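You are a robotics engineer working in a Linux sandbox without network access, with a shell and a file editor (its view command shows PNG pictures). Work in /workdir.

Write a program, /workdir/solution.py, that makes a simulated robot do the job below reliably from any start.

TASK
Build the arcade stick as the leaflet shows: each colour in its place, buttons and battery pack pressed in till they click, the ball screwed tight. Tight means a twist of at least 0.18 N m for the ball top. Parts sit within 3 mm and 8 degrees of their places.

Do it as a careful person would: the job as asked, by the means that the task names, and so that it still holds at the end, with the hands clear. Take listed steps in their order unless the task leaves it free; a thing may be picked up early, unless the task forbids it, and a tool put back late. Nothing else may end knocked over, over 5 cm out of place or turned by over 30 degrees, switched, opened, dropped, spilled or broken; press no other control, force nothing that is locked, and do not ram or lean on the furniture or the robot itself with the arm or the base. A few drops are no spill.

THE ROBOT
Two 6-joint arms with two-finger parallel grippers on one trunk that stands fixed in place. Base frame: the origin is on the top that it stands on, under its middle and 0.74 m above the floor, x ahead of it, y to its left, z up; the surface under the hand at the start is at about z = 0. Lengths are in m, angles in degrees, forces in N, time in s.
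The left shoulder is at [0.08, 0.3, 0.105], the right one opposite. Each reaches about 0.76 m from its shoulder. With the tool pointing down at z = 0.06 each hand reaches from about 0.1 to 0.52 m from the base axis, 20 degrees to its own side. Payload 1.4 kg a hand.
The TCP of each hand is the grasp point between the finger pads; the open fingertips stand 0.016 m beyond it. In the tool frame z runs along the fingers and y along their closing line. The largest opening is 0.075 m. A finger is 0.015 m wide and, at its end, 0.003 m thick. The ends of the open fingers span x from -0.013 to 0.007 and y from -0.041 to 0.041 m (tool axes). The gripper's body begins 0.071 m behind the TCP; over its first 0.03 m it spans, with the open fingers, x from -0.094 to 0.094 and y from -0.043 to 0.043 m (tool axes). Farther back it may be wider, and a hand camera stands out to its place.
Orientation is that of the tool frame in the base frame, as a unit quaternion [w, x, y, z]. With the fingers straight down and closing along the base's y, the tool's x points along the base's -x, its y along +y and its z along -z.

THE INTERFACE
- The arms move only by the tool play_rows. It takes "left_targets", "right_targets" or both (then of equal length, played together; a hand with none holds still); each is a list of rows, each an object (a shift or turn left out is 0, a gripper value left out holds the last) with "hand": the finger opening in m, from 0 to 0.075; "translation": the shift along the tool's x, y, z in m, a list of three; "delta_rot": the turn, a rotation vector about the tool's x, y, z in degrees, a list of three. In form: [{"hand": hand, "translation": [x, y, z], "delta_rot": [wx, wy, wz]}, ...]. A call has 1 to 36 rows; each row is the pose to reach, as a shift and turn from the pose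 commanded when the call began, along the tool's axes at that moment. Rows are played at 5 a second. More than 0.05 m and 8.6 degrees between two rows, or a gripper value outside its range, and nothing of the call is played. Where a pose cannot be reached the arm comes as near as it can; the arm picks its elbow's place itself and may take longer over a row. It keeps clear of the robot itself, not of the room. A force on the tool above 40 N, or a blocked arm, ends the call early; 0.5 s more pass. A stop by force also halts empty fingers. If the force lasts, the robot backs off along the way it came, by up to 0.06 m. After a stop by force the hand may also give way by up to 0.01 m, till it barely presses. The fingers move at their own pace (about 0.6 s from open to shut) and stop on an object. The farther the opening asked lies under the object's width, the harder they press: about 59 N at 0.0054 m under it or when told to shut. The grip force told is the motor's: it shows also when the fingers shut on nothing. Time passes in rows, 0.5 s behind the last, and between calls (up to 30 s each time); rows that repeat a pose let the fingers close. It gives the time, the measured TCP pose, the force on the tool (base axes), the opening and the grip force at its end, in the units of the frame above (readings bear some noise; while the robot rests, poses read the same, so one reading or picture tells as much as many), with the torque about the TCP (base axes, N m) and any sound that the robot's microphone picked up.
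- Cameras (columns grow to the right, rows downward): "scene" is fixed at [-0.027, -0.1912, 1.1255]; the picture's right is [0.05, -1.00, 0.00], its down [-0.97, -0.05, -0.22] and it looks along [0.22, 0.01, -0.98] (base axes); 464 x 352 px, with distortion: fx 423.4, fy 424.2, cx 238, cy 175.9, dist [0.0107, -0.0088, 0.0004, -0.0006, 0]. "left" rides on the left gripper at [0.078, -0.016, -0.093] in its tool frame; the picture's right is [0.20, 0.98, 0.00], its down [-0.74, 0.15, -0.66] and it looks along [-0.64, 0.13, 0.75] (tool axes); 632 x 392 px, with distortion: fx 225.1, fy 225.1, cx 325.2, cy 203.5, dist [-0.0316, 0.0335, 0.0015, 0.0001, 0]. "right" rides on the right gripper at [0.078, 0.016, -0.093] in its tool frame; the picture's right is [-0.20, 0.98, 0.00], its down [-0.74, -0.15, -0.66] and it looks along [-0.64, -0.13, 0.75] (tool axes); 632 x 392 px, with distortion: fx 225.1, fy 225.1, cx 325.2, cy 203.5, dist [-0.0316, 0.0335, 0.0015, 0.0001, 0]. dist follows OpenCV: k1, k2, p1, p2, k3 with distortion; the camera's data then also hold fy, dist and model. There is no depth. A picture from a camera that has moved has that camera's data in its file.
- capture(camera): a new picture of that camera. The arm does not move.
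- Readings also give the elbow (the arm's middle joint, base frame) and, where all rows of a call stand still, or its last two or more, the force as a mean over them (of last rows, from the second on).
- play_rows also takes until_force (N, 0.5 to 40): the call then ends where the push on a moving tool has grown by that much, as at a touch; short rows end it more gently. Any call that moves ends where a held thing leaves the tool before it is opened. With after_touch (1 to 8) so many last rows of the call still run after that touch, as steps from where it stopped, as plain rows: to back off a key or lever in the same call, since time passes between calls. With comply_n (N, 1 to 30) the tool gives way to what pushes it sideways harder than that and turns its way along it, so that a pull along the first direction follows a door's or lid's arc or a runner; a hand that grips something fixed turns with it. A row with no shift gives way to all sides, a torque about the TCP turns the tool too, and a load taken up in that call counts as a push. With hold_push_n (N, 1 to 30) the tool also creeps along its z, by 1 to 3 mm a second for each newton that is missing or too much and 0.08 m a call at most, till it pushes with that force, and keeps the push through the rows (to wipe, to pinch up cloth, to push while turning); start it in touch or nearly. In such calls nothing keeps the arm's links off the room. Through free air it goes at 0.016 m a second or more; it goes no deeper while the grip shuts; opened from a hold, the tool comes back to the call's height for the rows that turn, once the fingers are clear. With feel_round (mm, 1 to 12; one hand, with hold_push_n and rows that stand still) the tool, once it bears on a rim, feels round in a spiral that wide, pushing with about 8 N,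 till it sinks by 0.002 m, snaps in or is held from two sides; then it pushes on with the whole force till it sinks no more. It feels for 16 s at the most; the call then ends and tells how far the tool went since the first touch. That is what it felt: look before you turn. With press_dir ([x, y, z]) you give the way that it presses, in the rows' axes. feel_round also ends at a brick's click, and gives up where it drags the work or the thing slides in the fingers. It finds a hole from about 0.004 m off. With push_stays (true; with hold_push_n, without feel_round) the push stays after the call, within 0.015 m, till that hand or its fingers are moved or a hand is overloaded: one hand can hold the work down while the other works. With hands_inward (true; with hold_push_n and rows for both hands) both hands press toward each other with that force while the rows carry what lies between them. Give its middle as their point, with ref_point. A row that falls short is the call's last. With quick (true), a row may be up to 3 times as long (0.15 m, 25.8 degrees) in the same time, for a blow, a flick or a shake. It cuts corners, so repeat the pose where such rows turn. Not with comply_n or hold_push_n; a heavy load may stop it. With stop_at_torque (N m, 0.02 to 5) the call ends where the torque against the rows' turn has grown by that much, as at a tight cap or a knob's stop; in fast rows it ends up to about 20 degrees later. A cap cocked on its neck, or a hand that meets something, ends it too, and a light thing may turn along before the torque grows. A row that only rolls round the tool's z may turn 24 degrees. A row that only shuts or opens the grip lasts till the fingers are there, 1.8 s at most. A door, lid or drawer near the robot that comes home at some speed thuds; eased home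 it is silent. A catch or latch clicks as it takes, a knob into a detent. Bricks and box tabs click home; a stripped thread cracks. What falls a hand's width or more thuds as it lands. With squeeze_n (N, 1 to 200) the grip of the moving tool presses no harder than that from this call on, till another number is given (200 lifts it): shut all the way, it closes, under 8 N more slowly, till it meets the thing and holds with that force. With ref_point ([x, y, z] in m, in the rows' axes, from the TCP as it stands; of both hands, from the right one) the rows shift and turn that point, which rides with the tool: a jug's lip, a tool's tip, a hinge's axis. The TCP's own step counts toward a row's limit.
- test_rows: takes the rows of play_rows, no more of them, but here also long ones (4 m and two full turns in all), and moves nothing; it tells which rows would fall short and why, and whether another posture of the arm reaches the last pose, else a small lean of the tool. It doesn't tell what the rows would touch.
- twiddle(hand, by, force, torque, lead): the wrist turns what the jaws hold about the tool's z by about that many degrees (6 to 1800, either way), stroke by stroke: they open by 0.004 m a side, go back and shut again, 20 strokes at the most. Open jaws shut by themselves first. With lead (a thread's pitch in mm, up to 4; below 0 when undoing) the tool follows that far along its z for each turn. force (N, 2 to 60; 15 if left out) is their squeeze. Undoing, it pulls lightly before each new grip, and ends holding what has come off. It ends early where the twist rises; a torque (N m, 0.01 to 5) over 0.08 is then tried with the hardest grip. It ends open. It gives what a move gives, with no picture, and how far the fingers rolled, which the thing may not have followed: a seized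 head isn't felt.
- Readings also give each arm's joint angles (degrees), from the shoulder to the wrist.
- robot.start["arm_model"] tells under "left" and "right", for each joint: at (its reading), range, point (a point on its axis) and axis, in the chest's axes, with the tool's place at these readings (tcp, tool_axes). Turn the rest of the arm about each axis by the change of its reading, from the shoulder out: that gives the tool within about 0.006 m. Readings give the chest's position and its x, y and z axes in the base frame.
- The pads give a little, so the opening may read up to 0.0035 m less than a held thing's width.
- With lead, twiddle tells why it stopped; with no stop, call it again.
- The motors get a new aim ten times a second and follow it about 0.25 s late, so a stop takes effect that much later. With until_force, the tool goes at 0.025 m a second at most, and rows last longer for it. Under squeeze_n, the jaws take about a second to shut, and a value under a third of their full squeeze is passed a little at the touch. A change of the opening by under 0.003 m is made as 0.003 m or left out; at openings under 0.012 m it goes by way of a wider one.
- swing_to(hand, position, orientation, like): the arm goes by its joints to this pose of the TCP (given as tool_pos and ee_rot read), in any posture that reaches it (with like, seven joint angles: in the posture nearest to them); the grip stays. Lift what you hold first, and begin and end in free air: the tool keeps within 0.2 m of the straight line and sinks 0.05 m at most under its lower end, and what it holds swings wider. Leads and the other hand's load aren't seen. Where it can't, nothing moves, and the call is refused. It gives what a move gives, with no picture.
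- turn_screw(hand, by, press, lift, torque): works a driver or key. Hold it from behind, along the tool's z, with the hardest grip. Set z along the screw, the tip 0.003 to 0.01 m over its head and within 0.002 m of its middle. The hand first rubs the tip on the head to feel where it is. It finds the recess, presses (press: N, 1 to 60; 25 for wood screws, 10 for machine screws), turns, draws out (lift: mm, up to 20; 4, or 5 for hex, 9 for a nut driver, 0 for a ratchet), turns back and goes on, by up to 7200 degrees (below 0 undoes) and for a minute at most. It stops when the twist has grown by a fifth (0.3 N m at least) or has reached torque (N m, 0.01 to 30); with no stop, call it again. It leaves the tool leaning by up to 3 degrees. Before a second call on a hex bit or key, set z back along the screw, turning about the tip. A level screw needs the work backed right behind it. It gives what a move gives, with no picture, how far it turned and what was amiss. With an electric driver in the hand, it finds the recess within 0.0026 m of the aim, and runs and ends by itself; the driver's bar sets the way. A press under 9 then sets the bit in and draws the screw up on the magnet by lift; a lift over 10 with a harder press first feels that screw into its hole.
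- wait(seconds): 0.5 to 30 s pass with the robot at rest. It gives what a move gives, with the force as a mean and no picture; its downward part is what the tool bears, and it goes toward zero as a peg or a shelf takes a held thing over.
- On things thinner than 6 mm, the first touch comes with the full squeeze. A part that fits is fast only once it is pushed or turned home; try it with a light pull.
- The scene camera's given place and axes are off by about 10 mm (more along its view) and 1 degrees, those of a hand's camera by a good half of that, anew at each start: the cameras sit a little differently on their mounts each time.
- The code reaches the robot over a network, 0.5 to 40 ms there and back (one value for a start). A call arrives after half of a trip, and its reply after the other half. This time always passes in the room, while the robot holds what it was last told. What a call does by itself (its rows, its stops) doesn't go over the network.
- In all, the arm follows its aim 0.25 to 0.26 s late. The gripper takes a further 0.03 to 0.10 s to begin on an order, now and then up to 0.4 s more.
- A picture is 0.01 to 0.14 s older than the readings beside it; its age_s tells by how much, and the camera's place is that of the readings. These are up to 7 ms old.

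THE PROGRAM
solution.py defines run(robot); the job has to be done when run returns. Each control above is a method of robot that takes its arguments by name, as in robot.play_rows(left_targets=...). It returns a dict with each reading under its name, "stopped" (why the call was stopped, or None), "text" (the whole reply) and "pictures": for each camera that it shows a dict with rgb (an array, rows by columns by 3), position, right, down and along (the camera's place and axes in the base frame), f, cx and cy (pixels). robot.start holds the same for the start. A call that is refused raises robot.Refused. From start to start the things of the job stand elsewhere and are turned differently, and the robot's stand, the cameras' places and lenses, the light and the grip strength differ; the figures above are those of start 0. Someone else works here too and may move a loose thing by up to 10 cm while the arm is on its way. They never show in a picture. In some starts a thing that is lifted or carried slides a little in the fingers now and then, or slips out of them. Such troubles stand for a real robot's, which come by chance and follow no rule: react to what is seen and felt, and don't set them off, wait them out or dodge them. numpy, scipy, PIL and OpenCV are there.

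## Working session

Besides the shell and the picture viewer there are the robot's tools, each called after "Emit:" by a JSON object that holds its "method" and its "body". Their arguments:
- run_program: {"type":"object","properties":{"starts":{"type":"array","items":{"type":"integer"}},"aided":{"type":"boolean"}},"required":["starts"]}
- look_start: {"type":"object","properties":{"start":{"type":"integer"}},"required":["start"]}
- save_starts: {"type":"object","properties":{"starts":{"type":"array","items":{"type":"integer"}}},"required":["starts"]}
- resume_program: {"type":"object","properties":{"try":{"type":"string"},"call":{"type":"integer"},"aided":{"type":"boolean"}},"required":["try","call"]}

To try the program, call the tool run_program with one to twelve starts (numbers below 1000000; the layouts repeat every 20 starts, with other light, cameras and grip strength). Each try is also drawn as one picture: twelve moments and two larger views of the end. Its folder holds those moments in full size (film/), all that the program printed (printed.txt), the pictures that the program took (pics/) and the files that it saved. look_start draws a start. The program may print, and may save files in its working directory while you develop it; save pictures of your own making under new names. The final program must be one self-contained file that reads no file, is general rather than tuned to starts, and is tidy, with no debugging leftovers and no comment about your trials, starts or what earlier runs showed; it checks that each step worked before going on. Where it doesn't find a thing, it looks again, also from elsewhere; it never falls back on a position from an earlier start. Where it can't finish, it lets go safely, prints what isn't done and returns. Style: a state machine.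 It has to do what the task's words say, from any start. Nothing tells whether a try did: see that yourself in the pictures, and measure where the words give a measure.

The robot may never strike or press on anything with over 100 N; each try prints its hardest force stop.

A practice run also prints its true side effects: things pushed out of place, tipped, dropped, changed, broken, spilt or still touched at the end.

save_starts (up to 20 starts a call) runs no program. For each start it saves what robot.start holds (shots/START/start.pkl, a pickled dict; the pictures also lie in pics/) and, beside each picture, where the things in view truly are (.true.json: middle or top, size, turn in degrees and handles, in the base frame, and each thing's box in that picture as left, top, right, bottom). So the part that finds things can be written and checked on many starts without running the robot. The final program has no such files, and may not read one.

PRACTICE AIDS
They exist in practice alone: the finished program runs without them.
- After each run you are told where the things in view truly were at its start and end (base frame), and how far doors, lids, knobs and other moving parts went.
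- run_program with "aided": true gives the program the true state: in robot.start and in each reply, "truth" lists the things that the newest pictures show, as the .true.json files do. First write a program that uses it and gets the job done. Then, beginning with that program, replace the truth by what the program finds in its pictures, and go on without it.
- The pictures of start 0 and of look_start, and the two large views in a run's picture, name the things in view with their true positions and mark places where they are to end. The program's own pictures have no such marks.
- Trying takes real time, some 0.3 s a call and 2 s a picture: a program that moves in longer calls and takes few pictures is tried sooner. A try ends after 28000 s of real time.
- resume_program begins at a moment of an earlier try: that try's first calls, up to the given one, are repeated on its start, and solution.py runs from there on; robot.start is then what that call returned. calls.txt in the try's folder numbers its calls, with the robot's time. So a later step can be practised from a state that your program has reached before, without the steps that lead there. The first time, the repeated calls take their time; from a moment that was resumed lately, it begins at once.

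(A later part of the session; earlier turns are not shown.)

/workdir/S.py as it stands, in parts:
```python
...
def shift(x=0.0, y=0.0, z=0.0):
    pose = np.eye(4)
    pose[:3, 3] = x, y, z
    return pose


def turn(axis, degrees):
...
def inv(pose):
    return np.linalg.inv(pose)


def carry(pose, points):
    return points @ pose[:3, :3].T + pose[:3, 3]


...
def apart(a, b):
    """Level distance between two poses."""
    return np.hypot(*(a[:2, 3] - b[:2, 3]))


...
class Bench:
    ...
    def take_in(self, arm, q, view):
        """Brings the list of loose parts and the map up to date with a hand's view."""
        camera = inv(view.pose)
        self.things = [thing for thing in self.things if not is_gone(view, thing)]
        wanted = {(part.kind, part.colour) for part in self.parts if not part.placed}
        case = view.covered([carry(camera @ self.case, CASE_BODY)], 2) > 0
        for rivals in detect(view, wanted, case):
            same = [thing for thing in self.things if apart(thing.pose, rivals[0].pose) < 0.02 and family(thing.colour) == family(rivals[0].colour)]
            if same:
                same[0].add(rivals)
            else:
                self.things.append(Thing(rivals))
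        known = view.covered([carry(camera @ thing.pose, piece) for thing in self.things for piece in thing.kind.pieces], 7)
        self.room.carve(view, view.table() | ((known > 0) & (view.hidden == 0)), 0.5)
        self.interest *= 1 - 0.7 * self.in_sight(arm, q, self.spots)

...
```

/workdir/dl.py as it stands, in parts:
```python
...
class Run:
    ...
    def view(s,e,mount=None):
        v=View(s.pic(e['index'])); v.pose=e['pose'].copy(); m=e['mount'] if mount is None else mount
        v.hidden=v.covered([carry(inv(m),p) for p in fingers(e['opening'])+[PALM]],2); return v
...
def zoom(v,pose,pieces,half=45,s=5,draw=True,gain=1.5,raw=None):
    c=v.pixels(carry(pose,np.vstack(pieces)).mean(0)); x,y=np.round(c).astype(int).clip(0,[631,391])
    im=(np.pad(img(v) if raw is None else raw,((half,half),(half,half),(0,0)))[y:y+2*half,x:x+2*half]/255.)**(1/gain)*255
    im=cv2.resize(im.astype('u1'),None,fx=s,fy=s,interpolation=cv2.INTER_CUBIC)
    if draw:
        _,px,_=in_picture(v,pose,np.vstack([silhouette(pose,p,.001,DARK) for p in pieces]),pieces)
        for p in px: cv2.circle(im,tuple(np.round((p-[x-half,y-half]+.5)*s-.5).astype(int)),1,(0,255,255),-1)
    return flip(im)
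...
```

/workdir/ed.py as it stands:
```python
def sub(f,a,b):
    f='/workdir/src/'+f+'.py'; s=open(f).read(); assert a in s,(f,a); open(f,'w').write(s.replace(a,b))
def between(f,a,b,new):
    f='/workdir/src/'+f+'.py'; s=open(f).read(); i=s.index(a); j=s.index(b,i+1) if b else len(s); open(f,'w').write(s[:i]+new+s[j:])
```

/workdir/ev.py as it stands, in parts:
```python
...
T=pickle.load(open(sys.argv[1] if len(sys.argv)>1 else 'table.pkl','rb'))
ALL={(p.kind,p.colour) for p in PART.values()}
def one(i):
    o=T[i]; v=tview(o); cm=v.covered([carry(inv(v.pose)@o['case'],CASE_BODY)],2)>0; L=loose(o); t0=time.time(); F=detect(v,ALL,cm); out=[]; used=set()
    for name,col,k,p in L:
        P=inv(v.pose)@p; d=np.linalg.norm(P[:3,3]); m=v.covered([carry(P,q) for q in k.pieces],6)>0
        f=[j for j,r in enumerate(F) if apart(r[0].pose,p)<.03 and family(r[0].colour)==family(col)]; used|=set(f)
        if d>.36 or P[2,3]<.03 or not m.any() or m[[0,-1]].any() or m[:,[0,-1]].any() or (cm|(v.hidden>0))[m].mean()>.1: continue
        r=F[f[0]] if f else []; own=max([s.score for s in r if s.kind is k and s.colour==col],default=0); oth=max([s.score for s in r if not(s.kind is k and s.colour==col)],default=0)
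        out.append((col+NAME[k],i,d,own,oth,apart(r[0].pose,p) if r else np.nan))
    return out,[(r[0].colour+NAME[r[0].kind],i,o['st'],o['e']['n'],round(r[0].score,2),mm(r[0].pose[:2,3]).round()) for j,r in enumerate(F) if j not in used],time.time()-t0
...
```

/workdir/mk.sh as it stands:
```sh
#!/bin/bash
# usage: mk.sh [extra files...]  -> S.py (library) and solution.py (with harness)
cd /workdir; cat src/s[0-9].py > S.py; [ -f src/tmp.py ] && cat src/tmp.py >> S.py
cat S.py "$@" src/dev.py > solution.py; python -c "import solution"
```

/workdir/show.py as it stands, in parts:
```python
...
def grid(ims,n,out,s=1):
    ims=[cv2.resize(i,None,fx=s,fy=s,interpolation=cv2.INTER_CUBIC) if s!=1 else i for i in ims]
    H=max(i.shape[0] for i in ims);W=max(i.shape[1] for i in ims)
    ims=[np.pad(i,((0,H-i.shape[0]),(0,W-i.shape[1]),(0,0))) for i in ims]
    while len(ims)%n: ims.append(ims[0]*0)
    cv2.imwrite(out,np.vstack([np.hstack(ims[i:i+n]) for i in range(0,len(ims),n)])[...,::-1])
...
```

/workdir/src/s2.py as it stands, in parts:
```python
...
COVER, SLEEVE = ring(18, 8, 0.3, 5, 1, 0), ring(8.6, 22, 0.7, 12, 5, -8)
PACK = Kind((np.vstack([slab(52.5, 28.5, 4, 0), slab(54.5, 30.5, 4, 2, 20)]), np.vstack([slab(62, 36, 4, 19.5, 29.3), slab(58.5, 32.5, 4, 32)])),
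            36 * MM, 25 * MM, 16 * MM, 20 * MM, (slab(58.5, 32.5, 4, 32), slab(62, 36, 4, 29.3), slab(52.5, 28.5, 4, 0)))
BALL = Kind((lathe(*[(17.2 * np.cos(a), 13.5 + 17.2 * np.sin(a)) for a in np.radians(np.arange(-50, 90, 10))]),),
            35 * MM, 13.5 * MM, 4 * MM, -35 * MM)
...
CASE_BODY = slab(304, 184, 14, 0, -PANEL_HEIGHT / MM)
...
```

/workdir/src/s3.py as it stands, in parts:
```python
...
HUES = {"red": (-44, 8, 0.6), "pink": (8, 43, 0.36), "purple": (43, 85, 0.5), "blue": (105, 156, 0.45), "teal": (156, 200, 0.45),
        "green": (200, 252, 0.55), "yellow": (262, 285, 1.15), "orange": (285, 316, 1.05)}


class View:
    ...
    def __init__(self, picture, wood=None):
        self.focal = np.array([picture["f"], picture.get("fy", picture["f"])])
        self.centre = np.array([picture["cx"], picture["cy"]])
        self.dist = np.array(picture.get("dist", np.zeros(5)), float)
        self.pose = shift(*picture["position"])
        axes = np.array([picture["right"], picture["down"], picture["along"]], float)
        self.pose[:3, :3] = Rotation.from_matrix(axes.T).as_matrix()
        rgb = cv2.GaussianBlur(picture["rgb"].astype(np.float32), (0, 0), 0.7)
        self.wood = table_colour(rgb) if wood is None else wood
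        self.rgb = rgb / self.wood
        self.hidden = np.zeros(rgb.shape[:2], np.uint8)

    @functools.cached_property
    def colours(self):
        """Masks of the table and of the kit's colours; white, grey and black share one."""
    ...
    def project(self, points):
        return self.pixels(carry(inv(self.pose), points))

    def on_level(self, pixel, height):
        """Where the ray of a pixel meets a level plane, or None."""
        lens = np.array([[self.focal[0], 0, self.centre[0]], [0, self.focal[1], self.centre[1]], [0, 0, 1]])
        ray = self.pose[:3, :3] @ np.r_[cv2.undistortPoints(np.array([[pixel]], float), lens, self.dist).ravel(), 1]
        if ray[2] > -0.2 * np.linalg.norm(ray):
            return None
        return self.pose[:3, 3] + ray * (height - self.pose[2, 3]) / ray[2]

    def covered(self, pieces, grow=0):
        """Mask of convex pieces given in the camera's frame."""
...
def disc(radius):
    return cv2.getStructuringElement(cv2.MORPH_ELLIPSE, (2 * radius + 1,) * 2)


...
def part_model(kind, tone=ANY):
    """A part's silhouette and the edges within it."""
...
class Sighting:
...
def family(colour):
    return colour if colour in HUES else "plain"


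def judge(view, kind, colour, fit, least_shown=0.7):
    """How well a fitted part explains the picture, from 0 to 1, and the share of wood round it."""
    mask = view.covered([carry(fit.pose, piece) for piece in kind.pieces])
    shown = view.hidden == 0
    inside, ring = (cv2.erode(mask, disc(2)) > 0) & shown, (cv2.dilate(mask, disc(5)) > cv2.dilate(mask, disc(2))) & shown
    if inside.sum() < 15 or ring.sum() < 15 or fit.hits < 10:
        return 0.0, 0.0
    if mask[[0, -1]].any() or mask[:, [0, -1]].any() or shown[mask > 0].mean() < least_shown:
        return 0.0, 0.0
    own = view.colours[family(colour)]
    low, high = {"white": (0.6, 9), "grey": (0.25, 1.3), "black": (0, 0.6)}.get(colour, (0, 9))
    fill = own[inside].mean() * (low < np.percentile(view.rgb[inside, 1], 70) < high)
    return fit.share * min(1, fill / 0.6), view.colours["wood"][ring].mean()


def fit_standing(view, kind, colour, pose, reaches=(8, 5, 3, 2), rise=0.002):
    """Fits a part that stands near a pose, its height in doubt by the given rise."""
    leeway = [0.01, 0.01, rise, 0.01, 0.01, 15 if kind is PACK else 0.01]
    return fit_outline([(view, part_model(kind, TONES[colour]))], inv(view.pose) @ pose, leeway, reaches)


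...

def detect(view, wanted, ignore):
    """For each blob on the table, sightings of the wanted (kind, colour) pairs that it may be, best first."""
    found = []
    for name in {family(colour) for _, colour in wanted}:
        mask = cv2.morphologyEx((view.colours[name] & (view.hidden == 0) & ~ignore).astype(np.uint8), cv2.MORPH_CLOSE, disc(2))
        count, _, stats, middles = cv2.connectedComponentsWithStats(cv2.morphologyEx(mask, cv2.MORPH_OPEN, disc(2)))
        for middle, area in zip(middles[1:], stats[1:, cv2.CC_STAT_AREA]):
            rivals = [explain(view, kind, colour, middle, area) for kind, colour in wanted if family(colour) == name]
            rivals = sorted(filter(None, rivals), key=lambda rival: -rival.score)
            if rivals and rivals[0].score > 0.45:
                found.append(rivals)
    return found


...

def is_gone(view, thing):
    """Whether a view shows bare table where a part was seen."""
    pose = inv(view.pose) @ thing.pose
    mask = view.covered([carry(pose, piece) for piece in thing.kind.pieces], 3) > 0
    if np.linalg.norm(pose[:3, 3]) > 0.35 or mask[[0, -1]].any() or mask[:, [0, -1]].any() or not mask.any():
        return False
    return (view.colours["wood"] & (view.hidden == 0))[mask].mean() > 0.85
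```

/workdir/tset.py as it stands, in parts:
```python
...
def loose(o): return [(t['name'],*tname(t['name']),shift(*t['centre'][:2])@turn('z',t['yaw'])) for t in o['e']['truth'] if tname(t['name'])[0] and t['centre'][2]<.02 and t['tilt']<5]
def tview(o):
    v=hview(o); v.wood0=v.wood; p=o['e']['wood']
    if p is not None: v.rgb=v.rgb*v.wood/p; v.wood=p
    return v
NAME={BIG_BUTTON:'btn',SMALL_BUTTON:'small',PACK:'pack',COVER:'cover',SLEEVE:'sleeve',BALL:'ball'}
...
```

```bash
cd /workdir && python - <<'E'
from ed import *
sub('s3','''        "green": (200, 252, 0.55), "yellow": (262, 285, 1.15), "orange": (285, 316, 1.05)}
''','''        "green": (200, 252, 0.55), "yellow": (262, 285, 1.15), "orange": (285, 316, 1.05)}
SHADES = {"white": (0.6, 9), "grey": (0.25, 1.3), "black": (0, 0.6)}   # brightness, the table's being 1
''')
sub('s3','''        self.hidden = np.zeros(rgb.shape[:2], np.uint8)
''','''        self.hidden = np.zeros(rgb.shape[:2], np.uint8)   # what the robot or the case hides
        self.case = np.zeros(rgb.shape[:2], bool)
''')
between('s3','def judge(','def fit_standing(','''def judge(view, kind, colour, fit, least_shown=0.7):
    """How well a fitted part explains the picture, from 0 to 1, and the share of wood round it."""
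    mask = view.covered([carry(fit.pose, piece) for piece in kind.pieces])
    shown = view.hidden == 0
    inside, ring = (cv2.erode(mask, disc(2)) > 0) & shown, (cv2.dilate(mask, disc(5)) > cv2.dilate(mask, disc(2))) & shown & ~view.case
    if inside.sum() < 15 or ring.sum() < 15 or fit.hits < 10:
        return 0.0, 0.0
    if mask[[0, -1]].any() or mask[:, [0, -1]].any() or shown[mask > 0].mean() < least_shown:
        return 0.0, 0.0
    low, high = SHADES.get(colour, (0, 9))
    fill = view.colours[family(colour)][inside].mean() * (low < np.percentile(view.rgb[inside, 1], 70) < high)
    return fit.share * min(1, fill / 0.6), view.colours["wood"][ring].mean()


''')
between('s3','def detect(','def is_gone(','''def blobs(view, colour):
    """Middles and areas of the patches of a colour beside the case."""
    own, found = view.colours[family(colour)] & (view.hidden == 0) & ~view.case, []
    for low, high in {(0, 9), {"white": (0.8, 9), "black": (0, 0.3)}.get(colour, (0, 9))}:
        mask = cv2.morphologyEx((own & (view.rgb[..., 1] > low) & (view.rgb[..., 1] < high)).astype(np.uint8), cv2.MORPH_CLOSE, disc(2))
        _, _, stats, middles = cv2.connectedComponentsWithStats(cv2.morphologyEx(mask, cv2.MORPH_OPEN, disc(2)))
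        found += [(middle, area) for middle, area in zip(middles[1:], stats[1:, cv2.CC_STAT_AREA])
                  if all(np.linalg.norm(middle - other) > 2 for other, _ in found)]
    return found


def detect(view, wanted):
    """For each thing on the table, sightings of the wanted (kind, colour) pairs that it may be, best first."""
    sightings = [explain(view, kind, colour, *blob) for kind, colour in wanted for blob in blobs(view, colour)]
    found = []
    for seen in sorted(filter(None, sightings), key=lambda seen: -seen.score):
        rivals = next((rivals for rivals in found if is_same(rivals[0], seen)), None)
        if rivals is None and seen.score > 0.45:
            found.append([seen])
        elif rivals and all((rival.kind, rival.colour) != (seen.kind, seen.colour) for rival in rivals):
            rivals.append(seen)
    return found


def is_same(one, other):
    return apart(one.pose, other.pose) < 0.02 and family(one.colour) == family(other.colour)


def explain(view, kind, colour, middle, area):
    """The sighting of a part that best explains a blob, or None."""
    place = view.on_level(middle, 0.55 * kind.height)
    if place is None or np.linalg.norm(place - view.pose[:3, 3]) > 0.45:
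        return None
    tries = []
    for yaw in range(0, 180, 30) if kind is PACK else (0,):
        pose = shift(*place[:2]) @ turn("z", yaw)
        size = view.covered([carry(inv(view.pose) @ pose, piece) for piece in kind.pieces]).sum()
        if 0.3 < area / (1 + size) < 1.5:
            fit = fit_standing(view, kind, colour, pose, (12, 8, 5, 3, 2) if size > 2000 else (8, 5, 3, 2))
            score, wood = judge(view, kind, colour, fit)
            pose = view.pose @ fit.pose
            score *= min(1, wood / (0.4 if colour in HUES else 0.6)) * (abs(pose[2, 3]) < 0.01) * (0.8 if kind is BALL else 1)
            tries.append(Sighting(kind, colour, pose, score, view.pose[:3, 3]))
    return max(tries, key=lambda seen: seen.score, default=None)


''')
sub('s6','''        case = view.covered([carry(camera @ self.case, CASE_BODY)], 2) > 0
        for rivals in detect(view, wanted, case):
            same = [thing for thing in self.things if apart(thing.pose, rivals[0].pose) < 0.02 and family(thing.colour) == family(rivals[0].colour)]
''','''        view.case = view.covered([carry(camera @ self.case, CASE_BODY)], 3) > 0
        for rivals in detect(view, wanted):
            same = [thing for thing in self.things if is_same(thing, rivals[0])]
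''')
E
./mk.sh; sed -i 's/F=detect(v,ALL,cm)/v.case=cm; F=detect(v,ALL)/; s/CASE_BODY)\],2)/CASE_BODY)],3)/' ev.py; time python ev.py | cut -c1-900
```

```text
blacksmall   186 found 1.00 wrong 0 own [0.61 0.73] margin [0.25 0.68] | near 90 miss [] err [3.44 8.77]
bluebtn      48 found 0.96 wrong 0 own [0.73 0.8 ] margin [0.73 0.8 ] | near 38 miss [] err [3.14 6.87]
greenbtn     46 found 1.00 wrong 0 own [0.72 0.83] margin [0.72 0.83] | near 33 miss [] err [3.39 8.04]
greysleeve   111 found 0.97 wrong 0 own [0.89 0.97] margin [0.51 0.72] | near 54 miss [] err [4.2  9.83]
orangebtn    57 found 0.98 wrong 0 own [0.61 0.77] margin [0.61 0.77] | near 32 miss [108] err [4.14 8.08]
pinkbtn      86 found 0.99 wrong 0 own [0.7  0.83] margin [0.7  0.83] | near 63 miss [435] err [2.58 6.67]
purplebtn    89 found 0.94 wrong 0 own [0.68 0.82] margin [0.68 0.82] | near 49 miss [66 68 69 70] err [3.46 6.95]
redball      95 found 0.97 wrong 0 own [0.69 0.8 ] margin [0.14 0.26] | near 48 miss [69 70] err [4.98 9.64]
redbtn       37 found 1.00 wrong 2 own [0.71 0.82] margin [0.03 0.2 ] | near 30 miss [] err [2.92 6.62]
tealpack     56 found 0.96 wrong 0 own [0.7 0.8] margin [0.7 0.8] | near 30 miss [] err [3.24 6.89]
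whitebtn     53 found 0.98 wrong 0 own [0.63 0.85] margin [0.1  0.33] | near 33 miss [] err [3.65 9.45]
whitecover   99 found 0.79 wrong 0 own [0.65 0.79] margin [0.2  0.47] | near 49 miss [165 253 314 315] err [3.13 8.7 ]
yellowbtn    42 found 0.98 wrong 0 own [0.69 0.75] margin [0.69 0.75] | near 39 miss [] err [4.09 8.4 ]
false 31 [('greysleeve', 23, 20, 295, np.float64(0.67), array([502., 112.])), ('whitecover', 51, 21, 117, np.float64(0.59), array([-114.,  116.])), ('whitecover', 56, 21, 178, np.float64(0.7), array([212.,  91.])), ('whitecover', 58, 21, 183, np.float64(0.48), array([215., 109.])), ('whitecover', 61, 21, 221, np.float64(0.51), array([  56., -676.])), ('whitecover', 95, 22, 103, np.float64(0.51), array([265., 152.])), ('whitecover', 97, 22, 112, np.float64(0.69), array([267., 148.])), ('whitecover', 101, 22, 187, np.float64(0.58), array([ 455., -269.])), ('whitecover', 102, 22, 215, np.float64(0.61), array([266., 173.])), ('greysleeve', 133, 22, 1050, np.float64(0.58), array([589., 211.])), ('greysleeve', 136, 22, 1150, np.float64(0.51), array([580., 391.])), ('whitecover', 142, 24, 108, np.float64(0.55), array([ 237., -109.])), ('whitecover', 145, 24, 141, np.float64(0.53), array([ 463.,
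time 0.5188015046150192
real	2m7.609s
user	4m4.267s
sys	0m1.754s
```

```bash
cd /workdir && cat > t.py <<'E'
from ev import *
ims=[]
def tile(v,P,k,txt):
    z=zoom(v,P,k.pieces,50,2); cv2.putText(z,txt,(2,12),0,.4,(255,255,0)); ims.append(z)
for i in (165,253,314,315):
    o=T[i]; v=tview(o); v.case=v.covered([carry(inv(v.pose)@o['case'],CASE_BODY)],3)>0
    p=[p for n,c,k,p in loose(o) if k is COVER][0]; f=fit_standing(v,COVER,'white',p); print(i,f.hits,f.share,judge(v,COVER,'white',f),[ (m.round(),a) for m,a in blobs(v,'white') if np.linalg.norm(m-v.project(p[:3,3]))<40]); tile(v,f.pose,COVER,'miss %d'%i)
for i in (23,51,56,58,61,95,97,101,102,133,136,142,145):
    o=T[i]; v=tview(o); v.case=v.covered([carry(inv(v.pose)@o['case'],CASE_BODY)],3)>0
    for r in detect(v,ALL):
        if not any(apart(r[0].pose,p)<.03 for n,c,k,p in loose(o)): tile(v,inv(v.pose)@r[0].pose,r[0].kind,'%d %s %.2f'%(i,NAME[r[0].kind],r[0].score))
grid(ims,6,'v/a.png')
E
python t.py
```

```text
165 25 0.1937984496124031 (np.float64(0.0), np.float64(0.15500945179584122)) [(array([311., 176.]), np.int32(84))]
253 75 0.5725190839694656 (0.5725190839694656, np.float64(0.6016830294530154)) [(array([164., 176.]), np.int32(1966))]
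314 66 0.5038167938931297 (np.float64(0.382098817213321), np.float64(0.5616438356164384)) [(array([333., 178.]), np.int32(1015))]
315 12 0.11320754716981132 (np.float64(0.00041250381566029483), np.float64(0.0)) [(array([319., 155.]), np.int32(628))]
```

View /workdir/v/a.png

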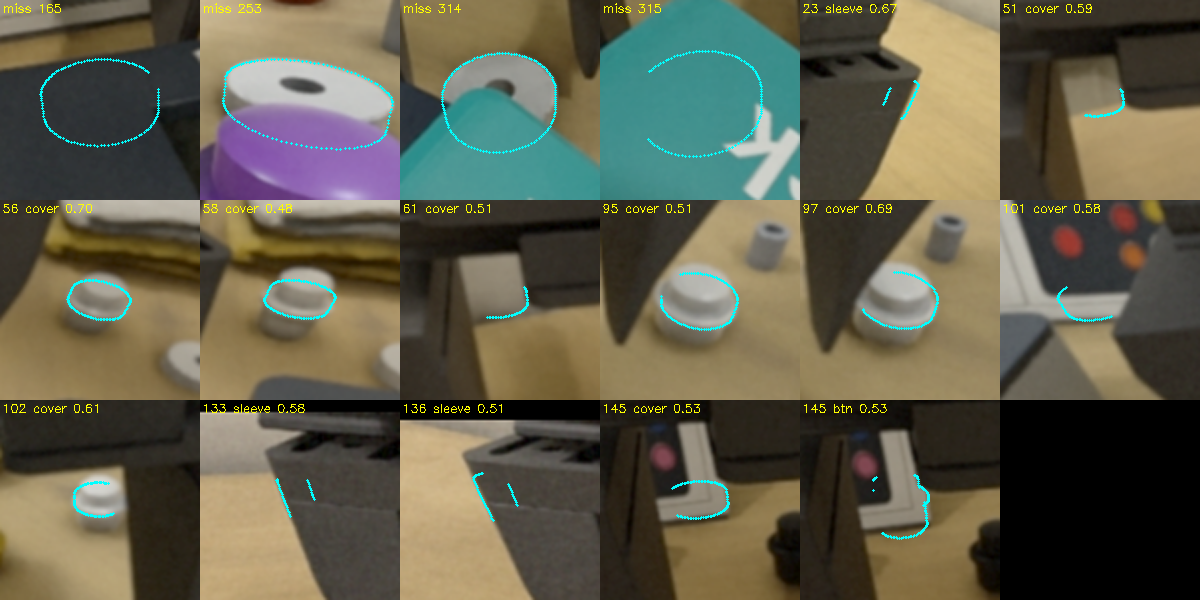

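```bash
cd /workdir && python - <<'E'
from ed import *
sub('s3','''rivals = next((rivals for rivals in found if is_same(rivals[0], seen)), None)''','''rivals = next((rivals for rivals in found if is_same(rivals[0], seen, view)), None)''')
between('s3','def is_same(','def explain(','''def is_same(one, other, view):
    """Whether two sightings of like colour fall together, on the table or along the line of sight."""
    first, second = (carry(inv(view.pose) @ seen.pose, np.array([0, 0, seen.kind.height / 2])) for seen in (one, other))
    aside = np.linalg.norm(np.cross(first, second)) / np.linalg.norm(first)
    near = apart(one.pose, other.pose) < 0.02 or (aside < 0.012 and apart(one.pose, other.pose) < 0.06)
    return near and family(one.colour) == family(other.colour)


''')
sub('s3','''            tries.append(Sighting(''','''            score *= min(1, 2 * fit.hits / len(part_model(kind)(fit.pose)[0])) if score else 0
            tries.append(Sighting(''')
sub('s6','is_same(thing, rivals[0])]','is_same(thing, rivals[0], view)]')
sub('s3','(0.8 if kind is BALL else 1)','(0.75 if kind is BALL else 1)')
E
./mk.sh; time python ev.py | cut -c1-1100 | sed 's/np.float64//g; s/array//g'
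```

```text
blacksmall   186 found 1.00 wrong 0 own [0.61 0.73] margin [0.29 0.68] | near 90 miss [] err [3.44 8.77]
bluebtn      48 found 0.96 wrong 0 own [0.73 0.8 ] margin [0.73 0.8 ] | near 38 miss [] err [3.14 6.87]
greenbtn     46 found 1.00 wrong 0 own [0.72 0.83] margin [0.72 0.83] | near 33 miss [] err [3.39 8.04]
greysleeve   111 found 0.97 wrong 0 own [0.89 0.97] margin [0.57 0.83] | near 54 miss [] err [4.2  9.83]
orangebtn    57 found 0.98 wrong 0 own [0.61 0.77] margin [0.61 0.77] | near 32 miss [108] err [4.14 8.08]
pinkbtn      86 found 0.99 wrong 0 own [0.7  0.83] margin [0.7  0.83] | near 63 miss [435] err [2.58 6.67]
purplebtn    89 found 0.94 wrong 0 own [0.68 0.82] margin [0.68 0.82] | near 49 miss [66 68 69 70] err [3.46 6.95]
redball      95 found 0.97 wrong 0 own [0.64 0.75] margin [0.1  0.22] | near 48 miss [69 70] err [4.98 9.64]
redbtn       37 found 1.00 wrong 1 own [0.71 0.82] margin [0.08 0.24] | near 30 miss [] err [2.92 6.62]
tealpack     56 found 0.96 wrong 0 own [0.7 0.8] margin [0.7 0.8] | near 30 miss [] err [3.24 6.89]
whitebtn     53 found 0.96 wrong 0 own [0.63 0.85] margin [0.07 0.31] | near 33 miss [] err [3.65 9.39]
whitecover   99 found 0.78 wrong 0 own [0.66 0.79] margin [0.23 0.53] | near 49 miss [165 253 314 315] err [3.12 7.45]
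yellowbtn    42 found 0.98 wrong 0 own [0.69 0.75] margin [0.69 0.75] | near 39 miss [] err [4.09 8.4 ]
false 7 [('whitecover', 56, 21, 178, (0.7), ([212.,  91.])), ('whitecover', 97, 22, 112, (0.69), ([267., 148.])), ('whitecover', 102, 22, 215, (0.6), ([266., 173.])), ('whitecover', 145, 24, 141, (0.45), ([ 463., -589.])), ('bluebtn', 374, 34, 141, (0.87), ([ 69., -58.])), ('yellowbtn', 374, 34, 141, (0.74), ([103.,  22.])), ('bluebtn', 375, 34, 144, (0.82), ([ 72., -59.]))]
time 0.5639397066030929
real	2m17.457s
user	4m24.715s
sys	0m1.563s
```

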